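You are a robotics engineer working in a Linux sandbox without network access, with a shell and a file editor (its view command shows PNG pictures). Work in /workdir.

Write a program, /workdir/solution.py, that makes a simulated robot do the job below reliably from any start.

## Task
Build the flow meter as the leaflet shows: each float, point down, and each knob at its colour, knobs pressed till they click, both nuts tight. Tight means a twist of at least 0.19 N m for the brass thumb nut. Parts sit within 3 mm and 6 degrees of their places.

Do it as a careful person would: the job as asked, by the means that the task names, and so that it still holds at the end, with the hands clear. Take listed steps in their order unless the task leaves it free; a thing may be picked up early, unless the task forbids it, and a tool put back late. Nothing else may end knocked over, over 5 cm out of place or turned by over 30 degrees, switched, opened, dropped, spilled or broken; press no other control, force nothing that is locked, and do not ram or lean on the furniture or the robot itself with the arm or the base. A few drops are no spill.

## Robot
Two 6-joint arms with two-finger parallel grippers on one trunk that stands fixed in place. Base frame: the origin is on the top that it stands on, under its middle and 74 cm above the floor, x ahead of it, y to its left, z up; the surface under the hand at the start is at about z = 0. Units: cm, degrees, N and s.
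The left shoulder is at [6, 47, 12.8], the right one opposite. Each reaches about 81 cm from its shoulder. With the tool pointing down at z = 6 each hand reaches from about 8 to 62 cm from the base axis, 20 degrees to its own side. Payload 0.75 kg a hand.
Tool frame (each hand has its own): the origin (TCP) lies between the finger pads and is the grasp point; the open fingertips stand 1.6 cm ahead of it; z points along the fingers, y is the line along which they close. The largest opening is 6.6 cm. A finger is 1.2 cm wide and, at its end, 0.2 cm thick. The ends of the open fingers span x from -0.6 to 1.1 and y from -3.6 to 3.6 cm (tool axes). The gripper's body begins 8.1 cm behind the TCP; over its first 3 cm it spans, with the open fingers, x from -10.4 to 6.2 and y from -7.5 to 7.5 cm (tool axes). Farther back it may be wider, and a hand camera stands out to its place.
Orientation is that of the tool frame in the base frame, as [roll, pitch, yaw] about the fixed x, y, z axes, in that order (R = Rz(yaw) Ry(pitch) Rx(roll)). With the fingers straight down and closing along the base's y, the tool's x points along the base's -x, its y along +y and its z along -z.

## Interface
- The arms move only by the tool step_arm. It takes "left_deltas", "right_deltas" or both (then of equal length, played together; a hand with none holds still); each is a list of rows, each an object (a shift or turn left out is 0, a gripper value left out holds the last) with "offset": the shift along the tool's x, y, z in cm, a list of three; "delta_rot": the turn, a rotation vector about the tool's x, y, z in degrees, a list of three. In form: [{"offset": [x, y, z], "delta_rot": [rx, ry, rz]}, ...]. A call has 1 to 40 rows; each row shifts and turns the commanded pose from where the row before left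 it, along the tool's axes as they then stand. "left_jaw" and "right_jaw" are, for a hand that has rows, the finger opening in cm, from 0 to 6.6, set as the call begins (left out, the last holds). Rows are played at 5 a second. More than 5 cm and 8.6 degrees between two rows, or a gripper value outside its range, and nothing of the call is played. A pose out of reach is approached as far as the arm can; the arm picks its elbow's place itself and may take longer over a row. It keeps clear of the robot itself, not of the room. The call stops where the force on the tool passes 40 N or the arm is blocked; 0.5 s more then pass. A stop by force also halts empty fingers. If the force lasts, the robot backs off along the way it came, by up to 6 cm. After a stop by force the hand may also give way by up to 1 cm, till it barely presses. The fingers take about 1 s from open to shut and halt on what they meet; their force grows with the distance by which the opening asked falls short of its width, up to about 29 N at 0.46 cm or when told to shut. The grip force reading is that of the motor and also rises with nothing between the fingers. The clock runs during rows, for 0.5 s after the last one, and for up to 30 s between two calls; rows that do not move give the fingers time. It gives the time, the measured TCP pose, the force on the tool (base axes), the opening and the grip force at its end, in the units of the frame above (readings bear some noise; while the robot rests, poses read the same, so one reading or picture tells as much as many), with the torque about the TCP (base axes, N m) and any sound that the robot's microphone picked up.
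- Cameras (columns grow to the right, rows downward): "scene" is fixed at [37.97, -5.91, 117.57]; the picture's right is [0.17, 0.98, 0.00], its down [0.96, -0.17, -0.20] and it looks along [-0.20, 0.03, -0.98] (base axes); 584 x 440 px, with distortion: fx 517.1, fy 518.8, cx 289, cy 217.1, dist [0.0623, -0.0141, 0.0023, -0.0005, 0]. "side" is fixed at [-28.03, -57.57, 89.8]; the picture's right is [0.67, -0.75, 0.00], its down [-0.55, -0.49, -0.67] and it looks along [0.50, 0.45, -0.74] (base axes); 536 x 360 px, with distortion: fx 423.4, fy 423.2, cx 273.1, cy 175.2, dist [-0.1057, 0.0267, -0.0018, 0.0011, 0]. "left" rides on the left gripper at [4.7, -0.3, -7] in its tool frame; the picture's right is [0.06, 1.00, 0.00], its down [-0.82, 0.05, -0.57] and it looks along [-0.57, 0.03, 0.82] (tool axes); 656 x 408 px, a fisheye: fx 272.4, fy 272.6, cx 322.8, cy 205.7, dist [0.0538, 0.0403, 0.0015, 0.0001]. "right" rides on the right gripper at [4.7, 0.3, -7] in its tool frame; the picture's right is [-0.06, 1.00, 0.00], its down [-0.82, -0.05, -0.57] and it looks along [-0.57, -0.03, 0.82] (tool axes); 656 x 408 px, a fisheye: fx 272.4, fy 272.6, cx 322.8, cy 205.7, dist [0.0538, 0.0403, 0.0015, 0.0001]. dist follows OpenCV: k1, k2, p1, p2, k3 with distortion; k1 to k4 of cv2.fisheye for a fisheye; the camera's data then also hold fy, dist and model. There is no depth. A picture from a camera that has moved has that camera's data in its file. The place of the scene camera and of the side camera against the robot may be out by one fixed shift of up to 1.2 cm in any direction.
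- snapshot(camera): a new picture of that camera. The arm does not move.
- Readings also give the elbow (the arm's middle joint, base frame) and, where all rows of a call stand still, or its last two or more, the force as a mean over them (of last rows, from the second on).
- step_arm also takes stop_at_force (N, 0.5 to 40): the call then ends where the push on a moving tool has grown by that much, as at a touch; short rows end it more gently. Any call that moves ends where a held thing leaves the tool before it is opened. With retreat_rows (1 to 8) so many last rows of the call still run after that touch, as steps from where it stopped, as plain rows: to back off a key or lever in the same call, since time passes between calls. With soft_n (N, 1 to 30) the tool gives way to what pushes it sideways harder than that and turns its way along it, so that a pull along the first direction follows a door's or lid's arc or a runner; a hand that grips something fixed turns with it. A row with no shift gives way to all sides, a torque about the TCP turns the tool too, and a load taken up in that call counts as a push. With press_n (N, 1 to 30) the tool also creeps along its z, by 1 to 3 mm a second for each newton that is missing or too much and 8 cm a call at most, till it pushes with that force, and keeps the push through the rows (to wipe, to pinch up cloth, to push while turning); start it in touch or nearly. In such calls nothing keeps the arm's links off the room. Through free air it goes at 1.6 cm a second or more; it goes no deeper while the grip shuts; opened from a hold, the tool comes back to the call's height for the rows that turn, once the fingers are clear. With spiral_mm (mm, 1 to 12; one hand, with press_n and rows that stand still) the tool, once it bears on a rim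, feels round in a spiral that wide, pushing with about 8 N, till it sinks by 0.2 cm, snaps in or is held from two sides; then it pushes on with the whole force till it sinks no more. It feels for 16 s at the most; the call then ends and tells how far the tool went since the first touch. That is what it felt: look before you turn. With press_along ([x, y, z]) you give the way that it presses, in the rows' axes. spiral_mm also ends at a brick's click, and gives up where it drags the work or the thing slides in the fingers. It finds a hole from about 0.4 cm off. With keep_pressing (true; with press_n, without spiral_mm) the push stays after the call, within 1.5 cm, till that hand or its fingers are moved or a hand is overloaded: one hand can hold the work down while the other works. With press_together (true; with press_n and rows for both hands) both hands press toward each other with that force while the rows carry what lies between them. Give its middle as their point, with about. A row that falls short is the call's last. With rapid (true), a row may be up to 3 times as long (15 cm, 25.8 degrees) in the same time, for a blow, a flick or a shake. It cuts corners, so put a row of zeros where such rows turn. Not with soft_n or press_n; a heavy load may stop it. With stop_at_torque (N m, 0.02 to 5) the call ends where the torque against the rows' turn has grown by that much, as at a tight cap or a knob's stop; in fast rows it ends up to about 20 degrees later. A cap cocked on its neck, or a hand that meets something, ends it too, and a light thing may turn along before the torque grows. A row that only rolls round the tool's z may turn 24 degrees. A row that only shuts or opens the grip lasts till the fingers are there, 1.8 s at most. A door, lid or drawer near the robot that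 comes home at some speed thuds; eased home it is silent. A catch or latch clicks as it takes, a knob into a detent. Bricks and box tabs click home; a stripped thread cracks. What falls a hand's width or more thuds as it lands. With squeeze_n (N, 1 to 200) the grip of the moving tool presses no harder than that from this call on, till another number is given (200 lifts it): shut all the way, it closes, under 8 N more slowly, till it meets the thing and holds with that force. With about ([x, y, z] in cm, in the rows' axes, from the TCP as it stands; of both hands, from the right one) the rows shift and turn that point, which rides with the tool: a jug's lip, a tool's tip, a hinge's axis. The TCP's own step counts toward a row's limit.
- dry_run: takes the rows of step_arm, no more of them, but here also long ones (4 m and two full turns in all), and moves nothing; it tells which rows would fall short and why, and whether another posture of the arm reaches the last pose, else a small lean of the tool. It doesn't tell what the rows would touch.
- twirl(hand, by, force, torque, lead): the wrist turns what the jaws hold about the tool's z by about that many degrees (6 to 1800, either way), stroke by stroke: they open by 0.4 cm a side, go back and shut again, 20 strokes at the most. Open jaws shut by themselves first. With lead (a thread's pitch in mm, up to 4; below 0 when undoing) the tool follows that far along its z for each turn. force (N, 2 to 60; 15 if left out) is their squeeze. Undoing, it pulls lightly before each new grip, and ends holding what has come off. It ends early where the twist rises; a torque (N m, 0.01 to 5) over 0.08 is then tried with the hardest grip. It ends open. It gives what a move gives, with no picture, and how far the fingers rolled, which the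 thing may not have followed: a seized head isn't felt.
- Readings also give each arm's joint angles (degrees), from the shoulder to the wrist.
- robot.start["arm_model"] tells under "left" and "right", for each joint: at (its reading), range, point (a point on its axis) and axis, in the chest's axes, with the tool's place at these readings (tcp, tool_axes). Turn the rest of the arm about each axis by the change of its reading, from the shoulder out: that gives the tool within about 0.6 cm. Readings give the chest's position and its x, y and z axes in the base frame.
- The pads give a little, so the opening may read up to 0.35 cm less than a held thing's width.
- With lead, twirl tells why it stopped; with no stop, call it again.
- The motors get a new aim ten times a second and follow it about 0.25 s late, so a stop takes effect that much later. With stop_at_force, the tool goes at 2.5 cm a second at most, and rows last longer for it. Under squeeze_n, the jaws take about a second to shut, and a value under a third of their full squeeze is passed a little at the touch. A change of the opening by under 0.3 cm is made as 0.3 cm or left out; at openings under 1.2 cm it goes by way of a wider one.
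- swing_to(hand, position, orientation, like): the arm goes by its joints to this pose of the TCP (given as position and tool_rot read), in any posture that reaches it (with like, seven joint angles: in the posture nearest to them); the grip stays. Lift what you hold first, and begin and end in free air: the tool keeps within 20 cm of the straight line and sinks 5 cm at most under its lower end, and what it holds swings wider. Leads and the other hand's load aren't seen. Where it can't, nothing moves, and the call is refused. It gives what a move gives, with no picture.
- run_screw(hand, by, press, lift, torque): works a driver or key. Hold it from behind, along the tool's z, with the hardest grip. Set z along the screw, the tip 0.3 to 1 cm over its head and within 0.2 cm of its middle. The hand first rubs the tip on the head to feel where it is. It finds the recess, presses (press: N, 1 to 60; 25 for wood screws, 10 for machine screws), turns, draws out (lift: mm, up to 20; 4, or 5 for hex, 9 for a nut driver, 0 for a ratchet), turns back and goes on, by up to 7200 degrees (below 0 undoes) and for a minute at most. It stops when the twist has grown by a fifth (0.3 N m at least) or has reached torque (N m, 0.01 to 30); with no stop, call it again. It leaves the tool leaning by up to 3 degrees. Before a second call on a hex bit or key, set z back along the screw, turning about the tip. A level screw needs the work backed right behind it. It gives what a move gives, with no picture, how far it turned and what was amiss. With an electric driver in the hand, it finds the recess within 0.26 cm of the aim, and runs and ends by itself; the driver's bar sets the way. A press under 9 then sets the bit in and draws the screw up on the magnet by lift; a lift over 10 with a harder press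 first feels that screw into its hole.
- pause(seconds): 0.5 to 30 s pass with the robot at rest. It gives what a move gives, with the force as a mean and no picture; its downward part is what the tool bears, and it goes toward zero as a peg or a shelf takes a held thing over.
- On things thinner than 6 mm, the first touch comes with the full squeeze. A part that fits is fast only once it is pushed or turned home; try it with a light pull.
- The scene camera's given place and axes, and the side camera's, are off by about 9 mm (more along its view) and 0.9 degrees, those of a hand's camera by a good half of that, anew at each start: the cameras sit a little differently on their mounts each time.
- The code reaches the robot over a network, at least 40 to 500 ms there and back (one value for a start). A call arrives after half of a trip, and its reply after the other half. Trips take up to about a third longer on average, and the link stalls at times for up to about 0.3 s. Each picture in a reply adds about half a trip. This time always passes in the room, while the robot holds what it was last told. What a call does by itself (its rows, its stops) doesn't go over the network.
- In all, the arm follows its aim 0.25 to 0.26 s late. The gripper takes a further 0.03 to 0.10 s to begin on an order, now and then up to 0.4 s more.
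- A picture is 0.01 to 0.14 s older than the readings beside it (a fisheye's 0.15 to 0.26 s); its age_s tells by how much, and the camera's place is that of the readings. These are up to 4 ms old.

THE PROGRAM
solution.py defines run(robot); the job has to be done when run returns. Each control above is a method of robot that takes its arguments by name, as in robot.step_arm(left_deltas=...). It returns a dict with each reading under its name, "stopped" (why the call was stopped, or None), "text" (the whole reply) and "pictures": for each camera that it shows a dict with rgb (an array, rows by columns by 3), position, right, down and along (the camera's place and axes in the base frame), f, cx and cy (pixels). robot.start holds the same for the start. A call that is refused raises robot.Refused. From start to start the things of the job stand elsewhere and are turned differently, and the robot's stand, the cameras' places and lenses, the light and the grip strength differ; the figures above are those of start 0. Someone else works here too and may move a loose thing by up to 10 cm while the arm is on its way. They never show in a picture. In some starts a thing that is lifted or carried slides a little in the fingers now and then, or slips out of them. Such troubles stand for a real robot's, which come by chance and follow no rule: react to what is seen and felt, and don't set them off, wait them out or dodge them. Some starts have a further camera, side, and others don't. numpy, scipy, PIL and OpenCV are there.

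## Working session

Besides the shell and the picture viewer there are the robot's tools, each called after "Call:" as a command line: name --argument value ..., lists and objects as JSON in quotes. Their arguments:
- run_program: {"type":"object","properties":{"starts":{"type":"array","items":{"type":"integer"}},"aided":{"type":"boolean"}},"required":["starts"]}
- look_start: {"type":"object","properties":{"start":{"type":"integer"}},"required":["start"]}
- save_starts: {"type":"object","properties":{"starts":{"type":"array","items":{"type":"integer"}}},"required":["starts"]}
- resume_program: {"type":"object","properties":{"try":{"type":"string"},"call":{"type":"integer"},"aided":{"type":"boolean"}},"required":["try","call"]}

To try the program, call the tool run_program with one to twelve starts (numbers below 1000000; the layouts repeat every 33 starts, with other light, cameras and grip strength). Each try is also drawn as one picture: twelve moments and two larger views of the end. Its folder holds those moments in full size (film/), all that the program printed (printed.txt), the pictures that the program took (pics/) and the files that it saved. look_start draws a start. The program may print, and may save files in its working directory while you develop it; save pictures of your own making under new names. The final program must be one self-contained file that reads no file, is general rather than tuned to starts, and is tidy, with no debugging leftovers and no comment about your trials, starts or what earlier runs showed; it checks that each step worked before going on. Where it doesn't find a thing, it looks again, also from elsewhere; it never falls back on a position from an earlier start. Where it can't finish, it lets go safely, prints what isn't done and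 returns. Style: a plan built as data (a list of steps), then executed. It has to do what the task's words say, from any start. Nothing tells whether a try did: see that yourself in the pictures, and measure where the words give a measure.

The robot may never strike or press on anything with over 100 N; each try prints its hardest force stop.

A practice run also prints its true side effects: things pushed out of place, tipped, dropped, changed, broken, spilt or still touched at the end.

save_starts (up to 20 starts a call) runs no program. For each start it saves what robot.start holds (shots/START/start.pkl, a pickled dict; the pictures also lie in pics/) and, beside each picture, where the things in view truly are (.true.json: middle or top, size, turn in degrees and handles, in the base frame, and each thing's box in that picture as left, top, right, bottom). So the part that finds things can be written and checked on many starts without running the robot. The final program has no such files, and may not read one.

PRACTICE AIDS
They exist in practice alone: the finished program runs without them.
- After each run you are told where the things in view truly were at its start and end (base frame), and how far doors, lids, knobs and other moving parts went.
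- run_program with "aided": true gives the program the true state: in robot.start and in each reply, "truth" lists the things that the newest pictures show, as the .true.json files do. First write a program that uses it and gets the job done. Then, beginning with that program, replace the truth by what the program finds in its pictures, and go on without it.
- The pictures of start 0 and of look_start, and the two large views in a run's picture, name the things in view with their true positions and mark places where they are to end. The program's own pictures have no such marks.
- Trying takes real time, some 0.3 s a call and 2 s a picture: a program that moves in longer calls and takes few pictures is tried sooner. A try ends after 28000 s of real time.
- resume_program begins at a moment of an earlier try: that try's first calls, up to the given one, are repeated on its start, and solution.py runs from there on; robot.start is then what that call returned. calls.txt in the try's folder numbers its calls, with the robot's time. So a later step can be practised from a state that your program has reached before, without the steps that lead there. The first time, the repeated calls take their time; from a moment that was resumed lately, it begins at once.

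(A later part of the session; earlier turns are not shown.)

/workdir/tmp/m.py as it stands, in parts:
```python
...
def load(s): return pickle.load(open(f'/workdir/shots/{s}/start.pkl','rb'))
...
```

View /workdir/tmp/all0.png

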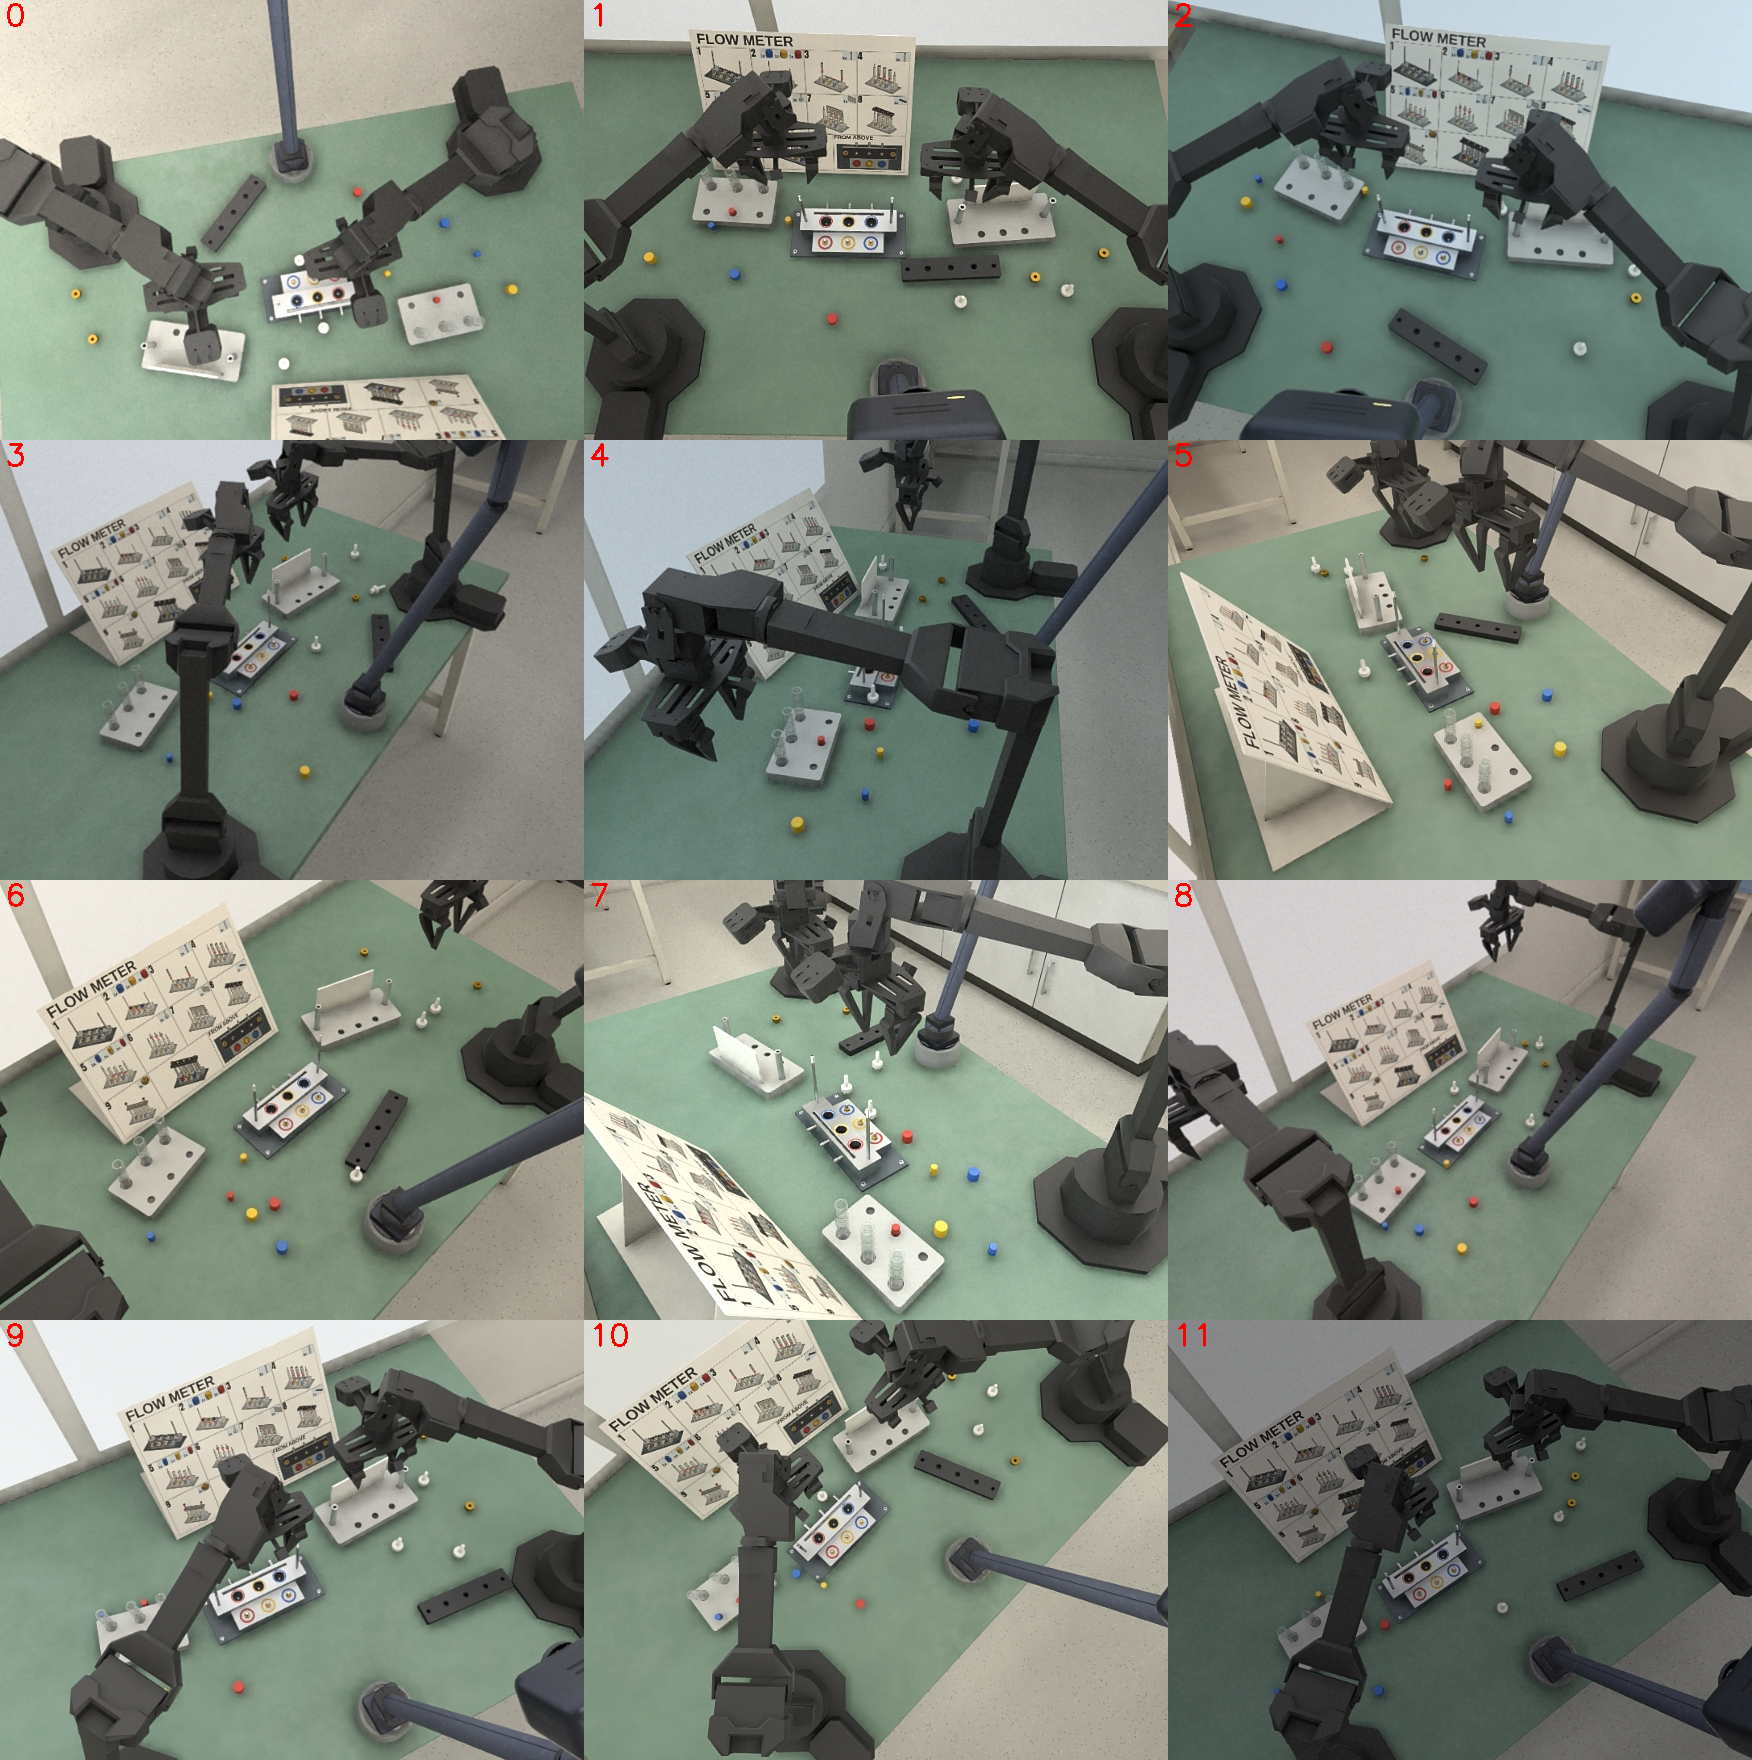

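View /workdir/tmp/all1.png

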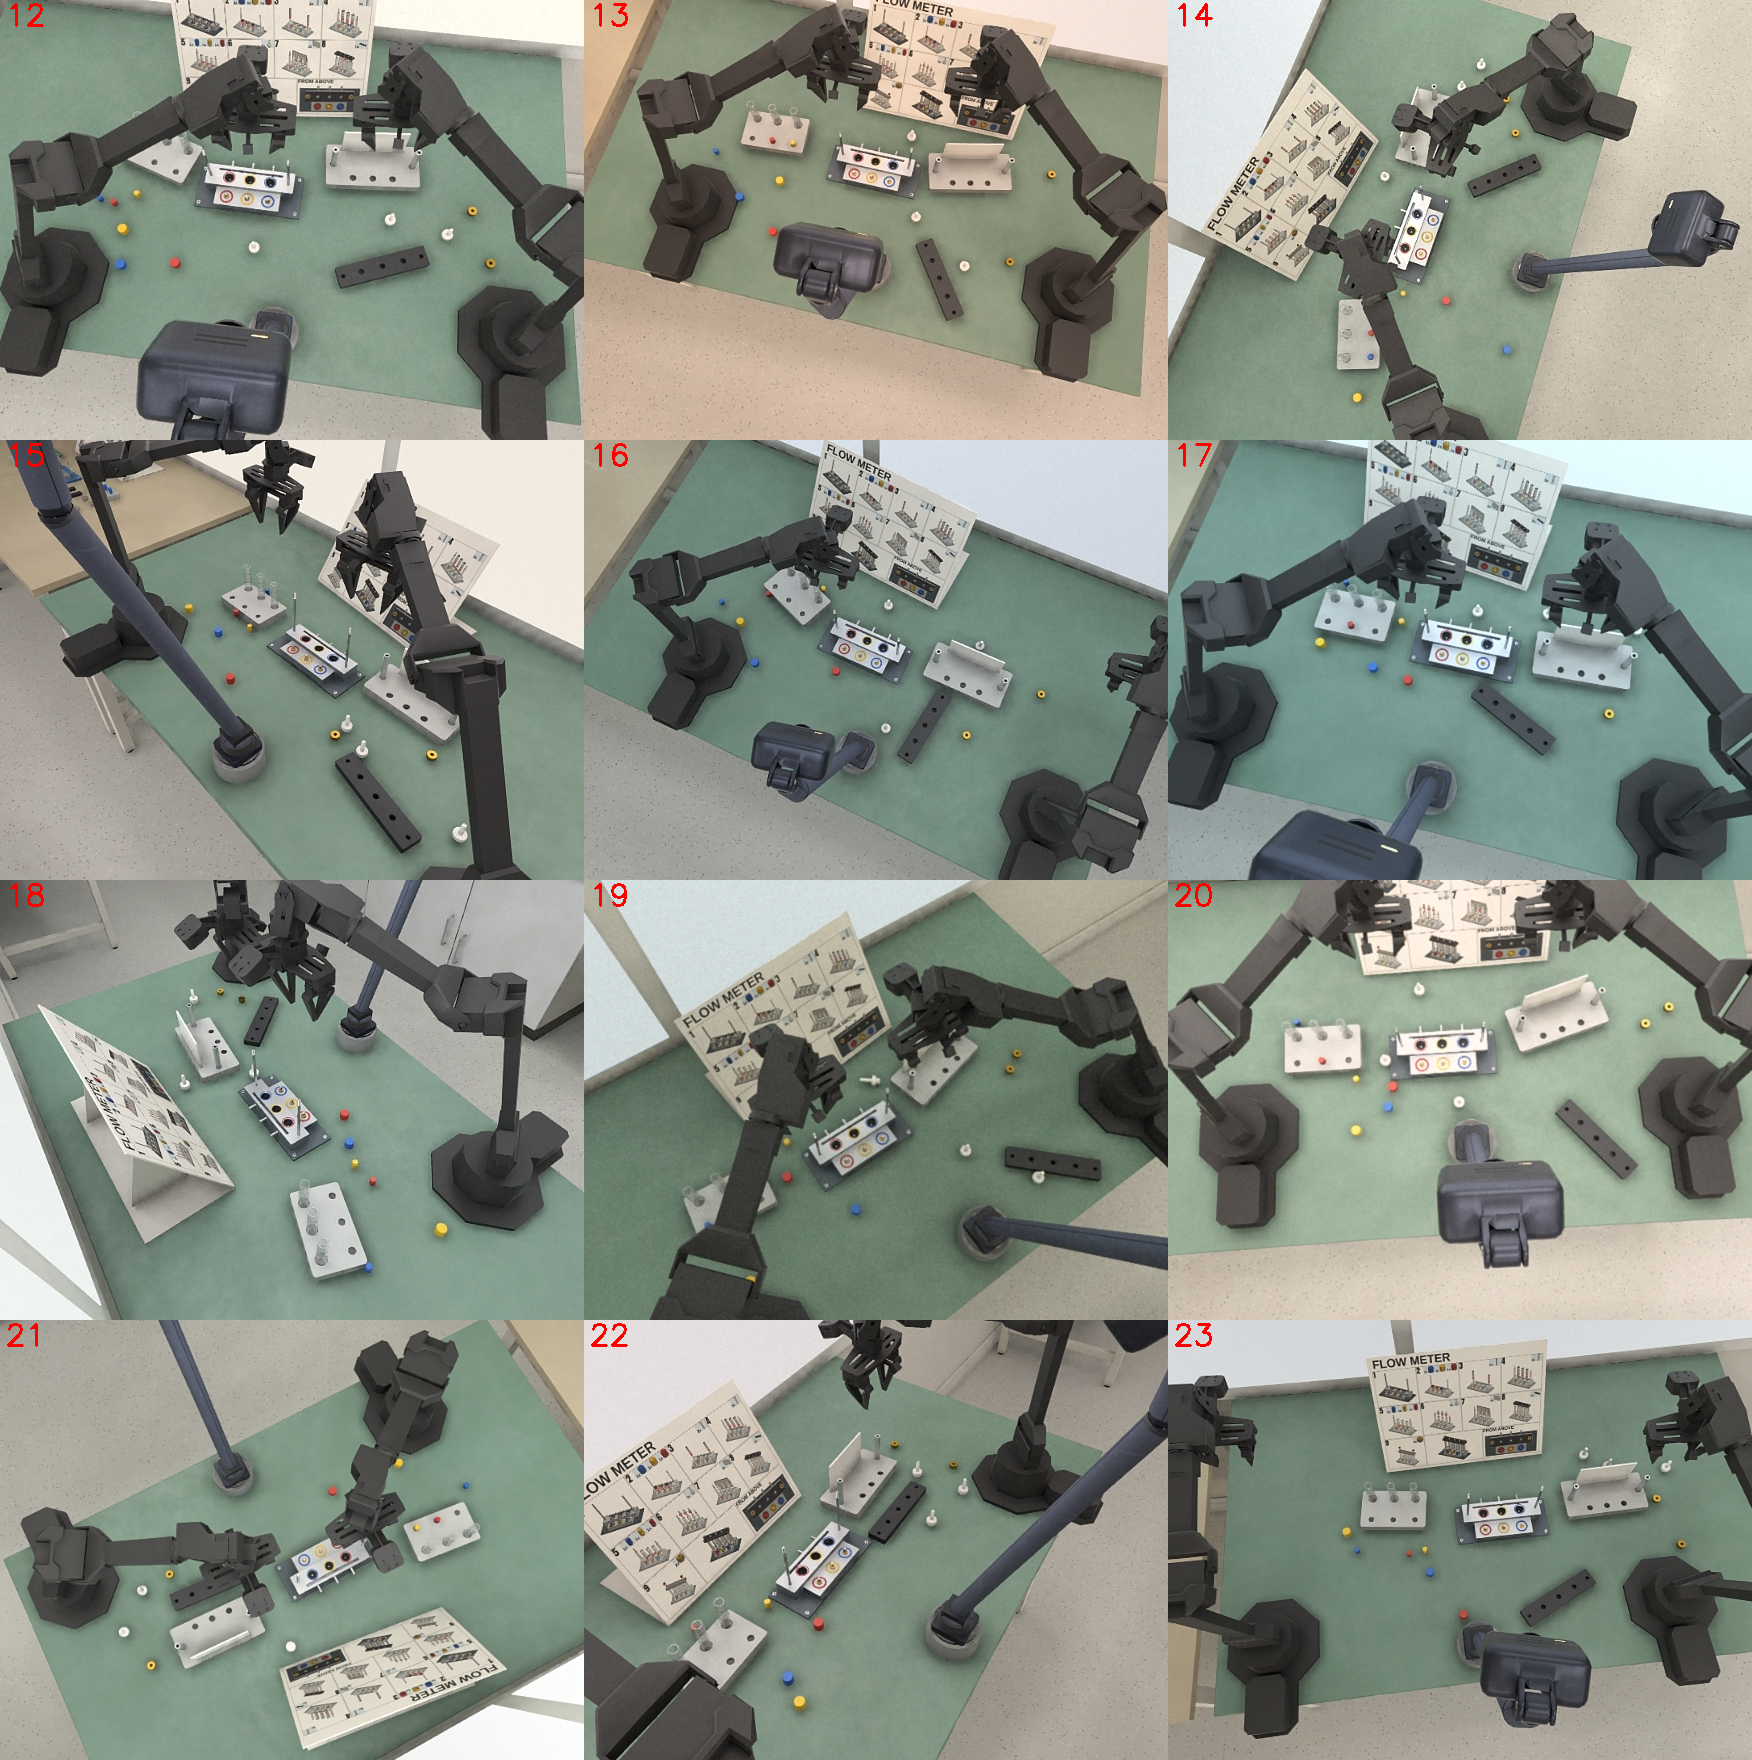

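View /workdir/tmp/all2.png

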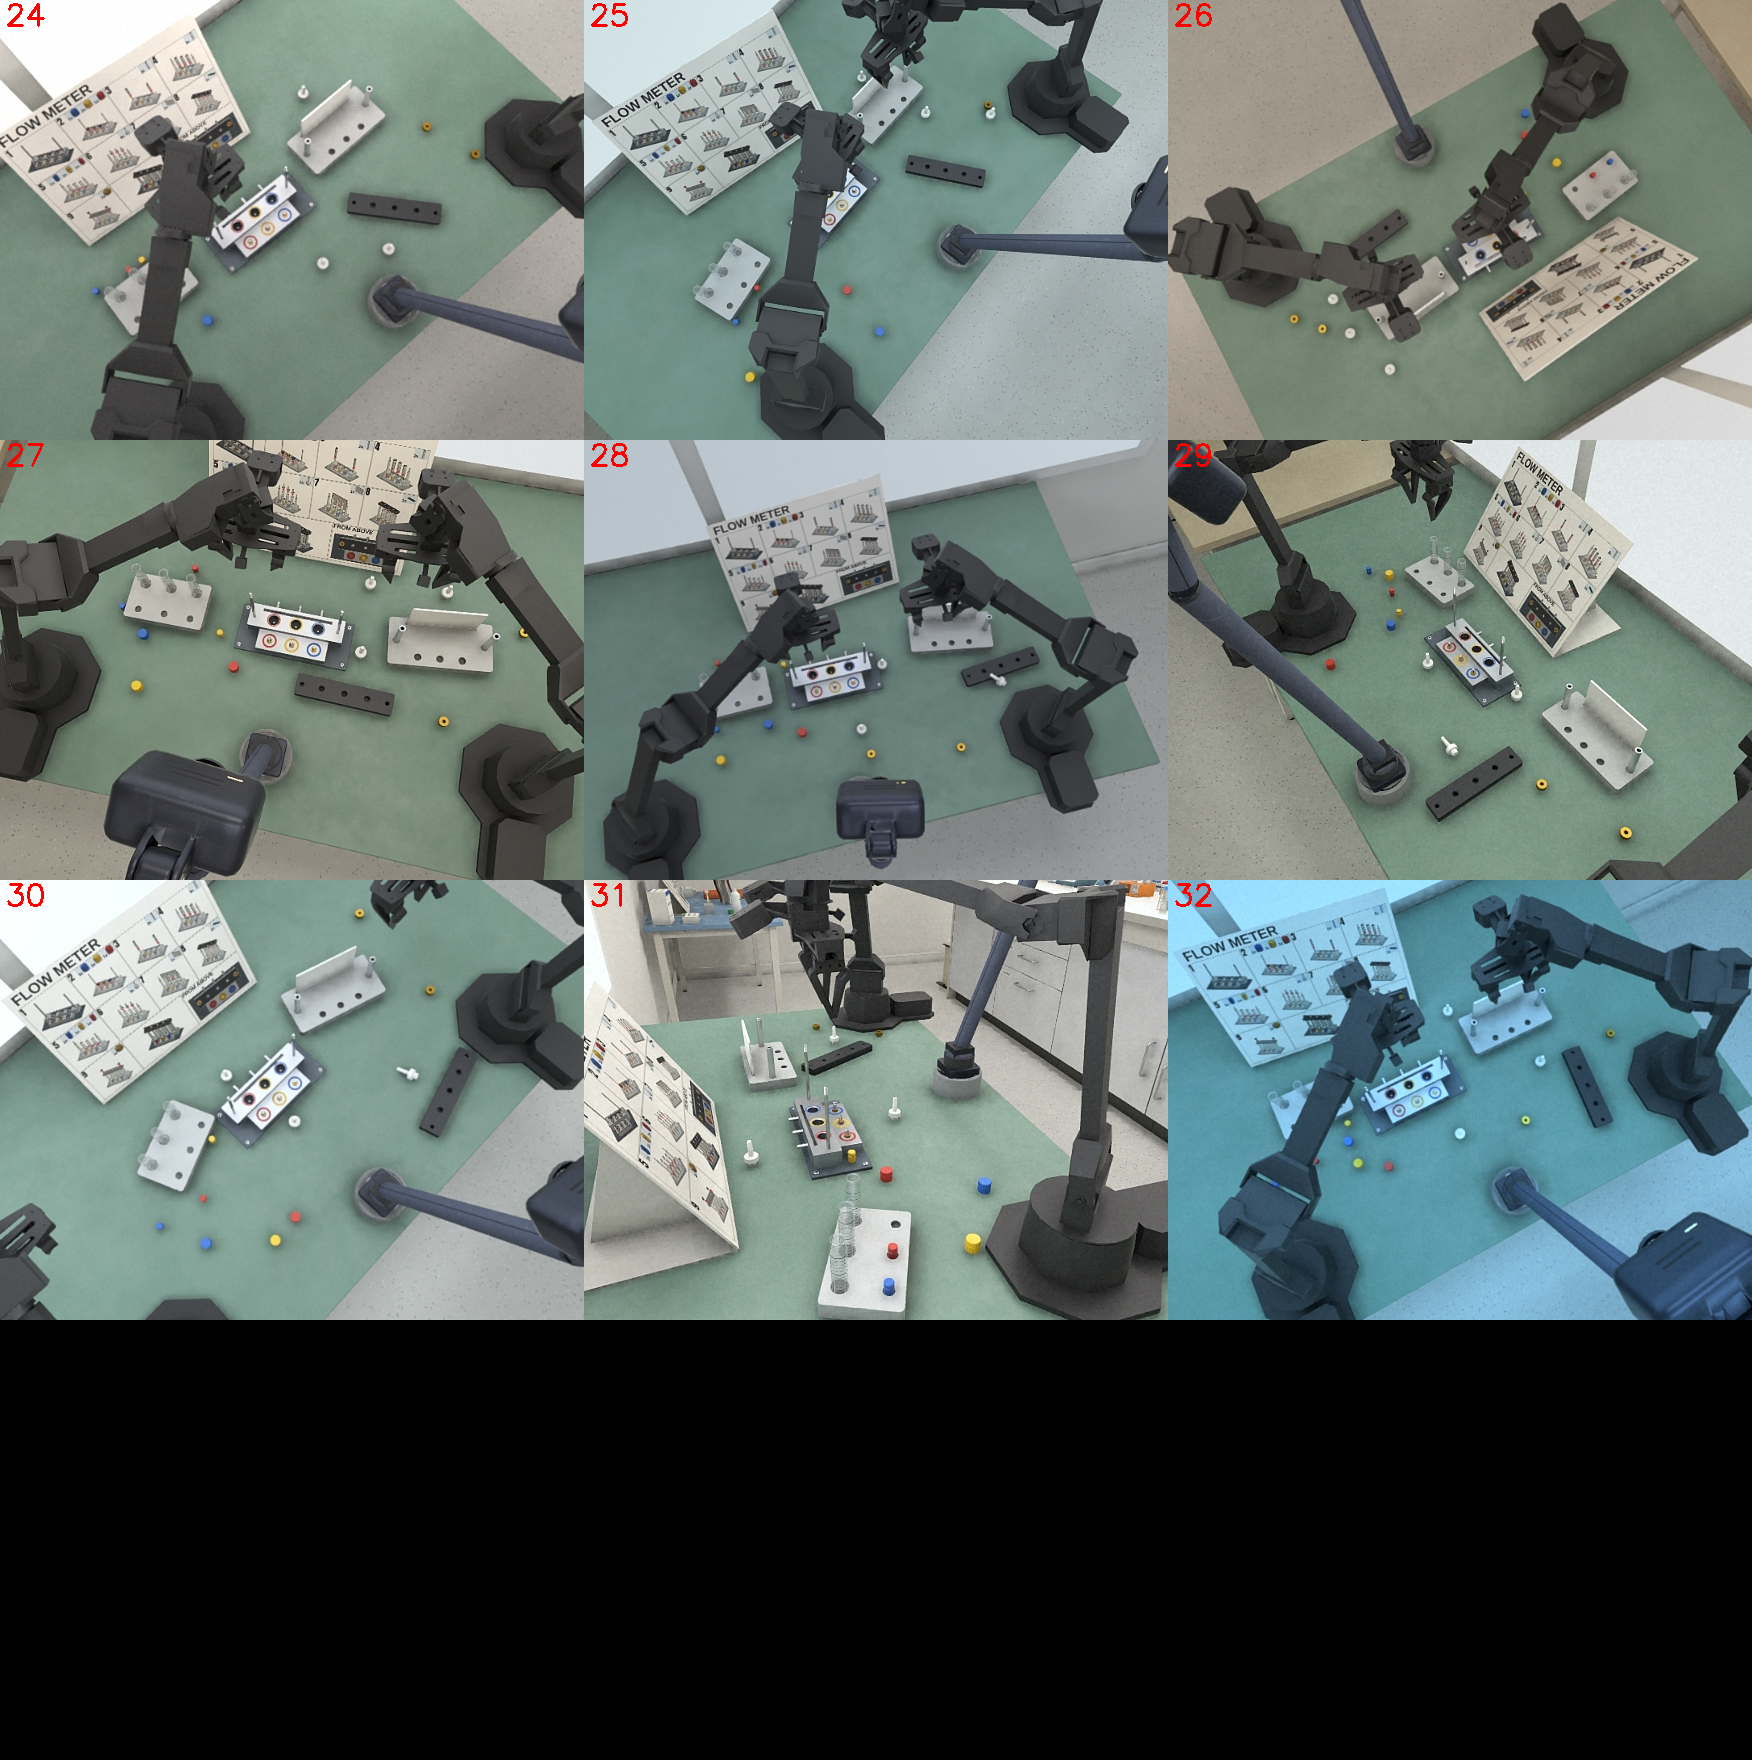

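```bash
cd /workdir; cat > tmp/t.py <<'E'
import json,glob,collections
import numpy as np
allt={}
for s in range(33):
    th={}
    for f in glob.glob(f'shots/{s}/pics/*.true.json'):
        for t in json.load(open(f))['things']:
            th[(t['name'],tuple(t.get('centre',t.get('top'))))]=t
    allt[s]=list(th.values())
names=collections.Counter(t['name'] for s in allt for t in allt[s])
print(names)
keys=set(k for s in allt for t in allt[s] for k in t); print(keys)
for n in names:
    P=np.array([t['centre'] for s in allt for t in allt[s] if t['name']==n])
    print(n,P.min(0),P.max(0), set(tuple(t['size']) for s in allt for t in allt[s] if t['name']==n))
    print('   z/tilt',collections.Counter((t['centre'][2],t['tilt']) for s in allt for t in allt[s] if t['name']==n))
for s in allt:
    for t in allt[s]:
        if t['tilt']!=0 or (t['name'] in('outlet stopper',) and t['centre'][2]!=2.3) or ('float' in t['name'] and t['centre'][2] not in (1.1,2.6)) or ('knob' in t['name'] and t['centre'][2]!=0.9): print(s,{k:v for k,v in t.items() if k!='box'})
import pickle; pickle.dump(allt,open('tmp/allt.pkl','wb'))
E
python3 tmp/t.py
```

```text
Counter({'flow tube': 99, 'outlet stopper': 99, 'spacer sleeve': 66, 'red float': 33, 'yellow float': 33, 'blue float': 33, 'backing plate': 33, 'head bar': 33, 'red valve knob': 33, 'yellow valve knob': 33, 'blue valve knob': 33})
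{'yaw', 'name', 'foot_top_z', 'tilt', 'box', 'centre', 'size'}
flow tube [24.9 11.3  5.1] [43.6 46.5  5.1] {(2.0, 2.0, 9.0)}
   z/tilt Counter({(5.1, 0): 99})
red float [19.5 14.2  1.1] [41.8 43.6  2.6] {(1.3, 1.3, 2.2)}
   z/tilt Counter({(1.1, 0): 20, (2.6, 0): 13})
outlet stopper [  2.5 -55.    0.9] [47.2 19.   2.9] {(2.3, 2.3, 4.6)}
   z/tilt Counter({(2.3, 0): 92, (1.1, 90): 3, (2.9, 0): 2, (1.6, 68): 1, (0.9, 106): 1})
yellow float [15.8 10.2  1.1] [40.9 36.3  2.6] {(1.3, 1.3, 2.2)}
   z/tilt Counter({(1.1, 0): 28, (2.6, 0): 3, (1.7, 0): 2})
blue float [16.3 27.   1.1] [41.3 54.1  2.6] {(1.3, 1.3, 2.2)}
   z/tilt Counter({(1.1, 0): 27, (2.6, 0): 6})
spacer sleeve [ 24.6 -45.8   4.9] [41.3  0.7  4.9] {(1.3, 1.3, 8.5)}
   z/tilt Counter({(4.9, 0): 66})
backing plate [ 30.1 -37.    5.3] [43.5 -8.7  5.3] {(14.0, 0.4, 9.4)}
   z/tilt Counter({(5.3, 0): 33})
head bar [ -0.2 -41.5   0.8] [25.2  2.3  0.8] {(19.6, 4.4, 1.6)}
   z/tilt Counter({(0.8, 0): 33})
red valve knob [3.5 2.7 0.9] [40.8 31.3  0.9] {(2.0, 2.0, 1.8)}
   z/tilt Counter({(0.9, 0): 33})
yellow valve knob [ 0.1 16.7  0.9] [37.6 52.5  0.9] {(2.0, 2.0, 1.8)}
   z/tilt Counter({(0.9, 0): 33})
blue valve knob [0.3 9.6 0.9] [27.  41.8  0.9] {(2.0, 2.0, 1.8)}
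   z/tilt Counter({(0.9, 0): 33})
3 {'name': 'outlet stopper', 'centre': [18.6, -40.6, 1.1], 'size': [2.3, 2.3, 4.6], 'yaw': 156.0, 'tilt': 90, 'foot_top_z': [-0.2, 2.5]}
4 {'name': 'outlet stopper', 'centre': [29.4, 11.0, 2.9], 'size': [2.3, 2.3, 4.6], 'yaw': 115.0, 'tilt': 0, 'foot_top_z': [0.6, 5.2]}
4 {'name': 'outlet stopper', 'centre': [28.1, -10.3, 2.9], 'size': [2.3, 2.3, 4.6], 'yaw': 77.0, 'tilt': 0, 'foot_top_z': [0.6, 5.2]}
8 {'name': 'yellow float', 'centre': [15.9, 11.6, 1.7], 'size': [1.3, 1.3, 2.2], 'yaw': -171.0, 'tilt': 0, 'foot_top_z': [0.6, 2.8]}
19 {'name': 'outlet stopper', 'centre': [41.7, -0.7, 1.1], 'size': [2.3, 2.3, 4.6], 'yaw': 140.0, 'tilt': 90, 'foot_top_z': [-0.5, 2.7]}
28 {'name': 'outlet stopper', 'centre': [20.3, -39.5, 1.6], 'size': [2.3, 2.3, 4.6], 'yaw': 151.0, 'tilt': 68, 'foot_top_z': [-0.7, 3.9]}
29 {'name': 'outlet stopper', 'centre': [14.0, -0.9, 1.1], 'size': [2.3, 2.3, 4.6], 'yaw': 2.0, 'tilt': 90, 'foot_top_z': [-0.5, 2.7]}
30 {'name': 'outlet stopper', 'centre': [12.8, -23.0, 0.9], 'size': [2.3, 2.3, 4.6], 'yaw': 102.0, 'tilt': 106, 'foot_top_z': [-1.0, 2.9]}
31 {'name': 'yellow float', 'centre': [28.4, 19.7, 1.7], 'size': [1.3, 1.3, 2.2], 'yaw': -171.0, 'tilt': 0, 'foot_top_z': [0.6, 2.8]}
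```

Call:
look_start --start 31

```text
time_s: 0.0
left_position: [31.07, 16.98, 27.73]
left_tool_rot: [179.1, -0.8, 179.9]
left_contact_force: [-0.5, -0.4, 0.4]
left_wrist_torque: [-0.03, -0.02, -0.01]
left_grip_width: 6.6
left_gripper_force: 0.1
left_joint angles: [50.1, 8.2, 0.0, 70.2, 0.0, 102.9, 50.0]
left_elbow: [12.51, 39.21, 41.7]
right_position: [27.77, -7.69, 27.65]
right_tool_rot: [-179.0, -0.7, -179.5]
right_contact_force: [0.1, 0.6, 0.6]
right_wrist_torque: [-0.03, 0.02, 0.01]
right_grip_width: 6.6
right_gripper_force: 0.2
right_joint angles: [61.0, 22.1, 0.0, 49.9, 0.1, 109.2, 60.5]
right_elbow: [14.2, -32.29, 38.39]
chest position: [0.02, -0.02, 12.81]
chest axes: [[1.0, 0.0004, 0.0], [-0.0004, 1.0, 0.0], [0.0, 0.0, 1.0]]
pictures: runs/003_start31/pics/000_scene.png, runs/003_start31/pics/000_right.png, runs/003_start31/pics/000_left.png, runs/003_start31/pics/000_side.png
```

```bash
cd /workdir; cat > tmp/m.py <<'E'
import pickle, cv2, numpy as np, sys
def load(s): return pickle.load(open(f'/workdir/shots/{s}/start.pkl','rb'))
im=load(31)['pictures']['scene']['rgb'][:,:,::-1]
cv2.imwrite('tmp/a.png',cv2.resize(im[120:440,130:430],None,fx=4.5,fy=4.5,interpolation=cv2.INTER_CUBIC))
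im=load(6)['pictures']['scene']['rgb'][:,:,::-1]
cv2.imwrite('tmp/b.png',cv2.resize(im[10:400,30:500],None,fx=3.5,fy=3.5,interpolation=cv2.INTER_CUBIC))
E
python3 tmp/m.py
```

```text
(no output)
```

View /workdir/tmp/a.png

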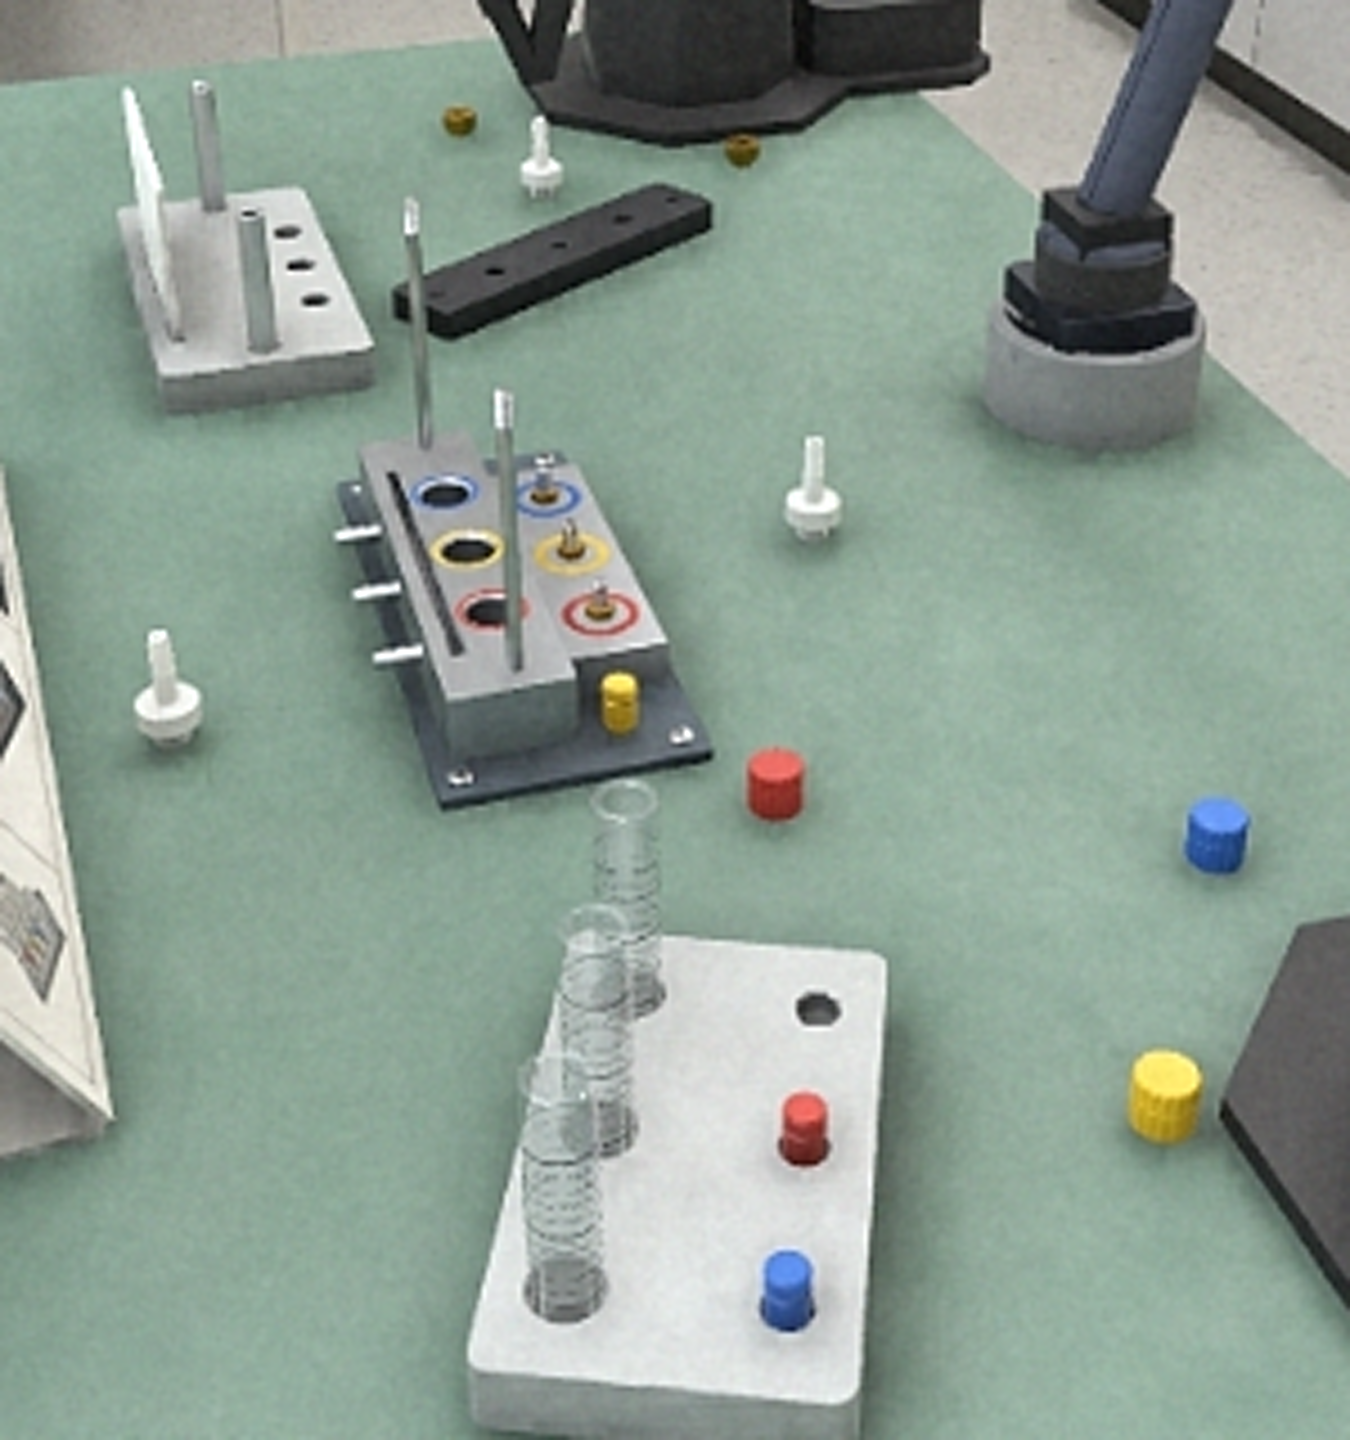

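View /workdir/tmp/b.png

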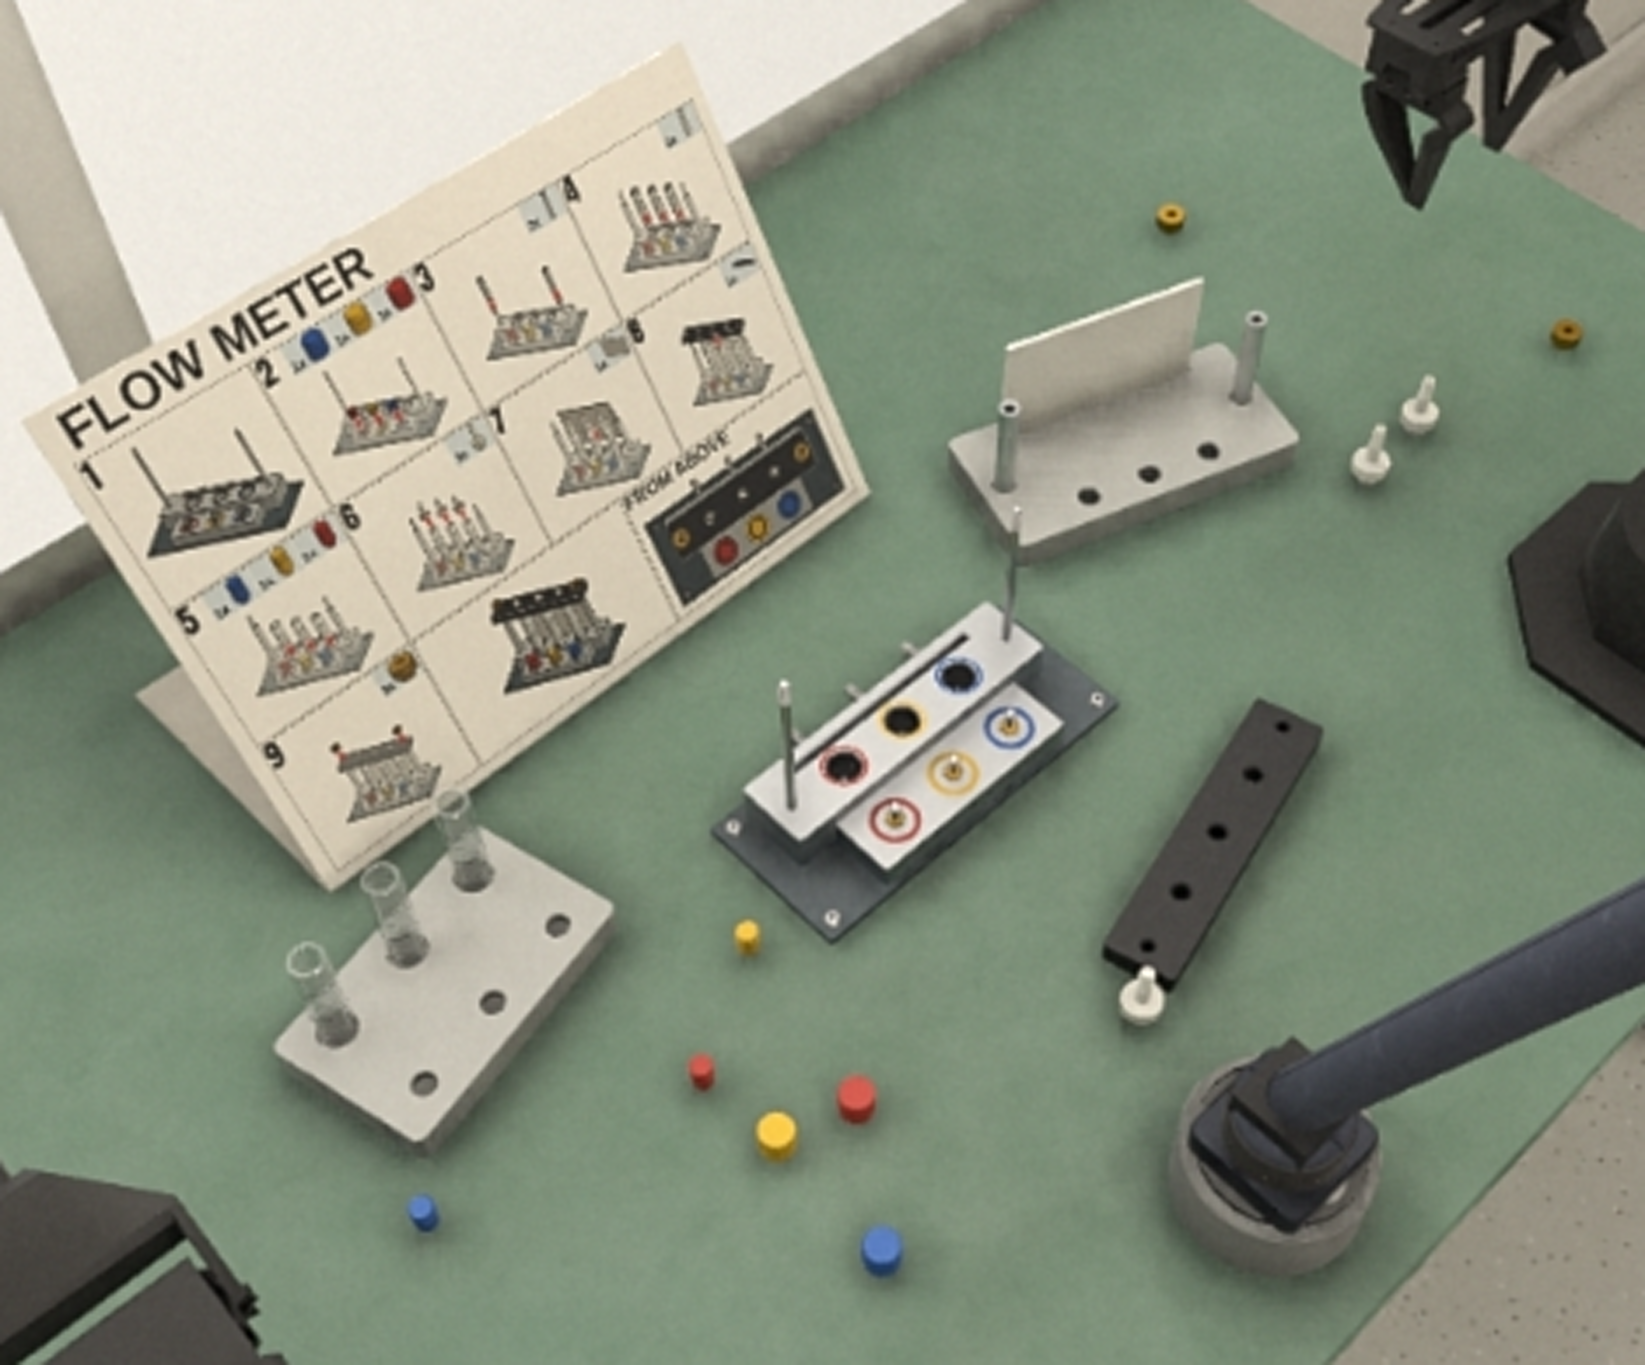

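```bash
cd /workdir; cat > solution.py <<'E'
import numpy as np, pickle, os, time, sys
from scipy.spatial.transform import Rotation as Rot
def pose(r,h):
    return np.array(r[h+'_position']), Rot.from_euler('xyz',r[h+'_tool_rot'],degrees=True).as_matrix()
def run(robot):
    print(os.getcwd(), os.listdir('.'), os.path.exists('/workdir/tmp'), os.cpu_count())
    print([a for a in dir(robot) if not a.startswith('_')])
    print(robot.start.get('truth'))
    z={'offset':[0,0,0]}
    r=robot.step_arm(left_deltas=[z])
    print(r['text']); print(r.keys(), r['pictures'].keys())
    r=robot.step_arm(left_deltas=[z])
    print(r['left_position'],r['left_tool_rot'],r['time_s'])
    print(robot.dry_run(left_deltas=[{'offset':[0,0,5]}]))
    print(robot.dry_run(left_deltas=[{'offset':[-80,0,5]}]))
    for k in range(4):
        r=robot.step_arm(left_deltas=[{'offset':[0,0,1.0]}]*2)
        print(r['left_position'],r['left_tool_rot'],r['time_s'],r['left_contact_force'])
    for k in range(8):
        r=robot.step_arm(left_deltas=[{'offset':[0,-0.1,0]}])
        print(r['left_position'],r['left_tool_rot'],r['time_s'],r['left_contact_force'])
    for k in range(8):
        r=robot.step_arm(left_deltas=[{'offset':[0,0.1,0]}])
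        print(r['left_position'],r['left_tool_rot'],r['time_s'],r['left_contact_force'])
    for k in range(8):
        r=robot.step_arm(left_deltas=[{'offset':[0.1,0,0]}])
        print(r['left_position'],r['left_tool_rot'],r['time_s'],r['left_contact_force'])
    for k in range(8):
        r=robot.step_arm(left_deltas=[{'offset':[-0.1,0,0]}])
        print(r['left_position'],r['left_tool_rot'],r['time_s'],r['left_contact_force'])
    r=robot.snapshot(camera='left'); print(r['text'], r.keys())
    for j in [4,2,1,0]:
        r=robot.step_arm(left_deltas=[z]*5,left_jaw=j)
        print(r['left_grip_width'],r['left_gripper_force'])
        r=robot.snapshot(camera='left')
    print(r.get('truth'))
    r=robot.pause(seconds=1); print(r['text'])
E
```

```text
(no output)
```

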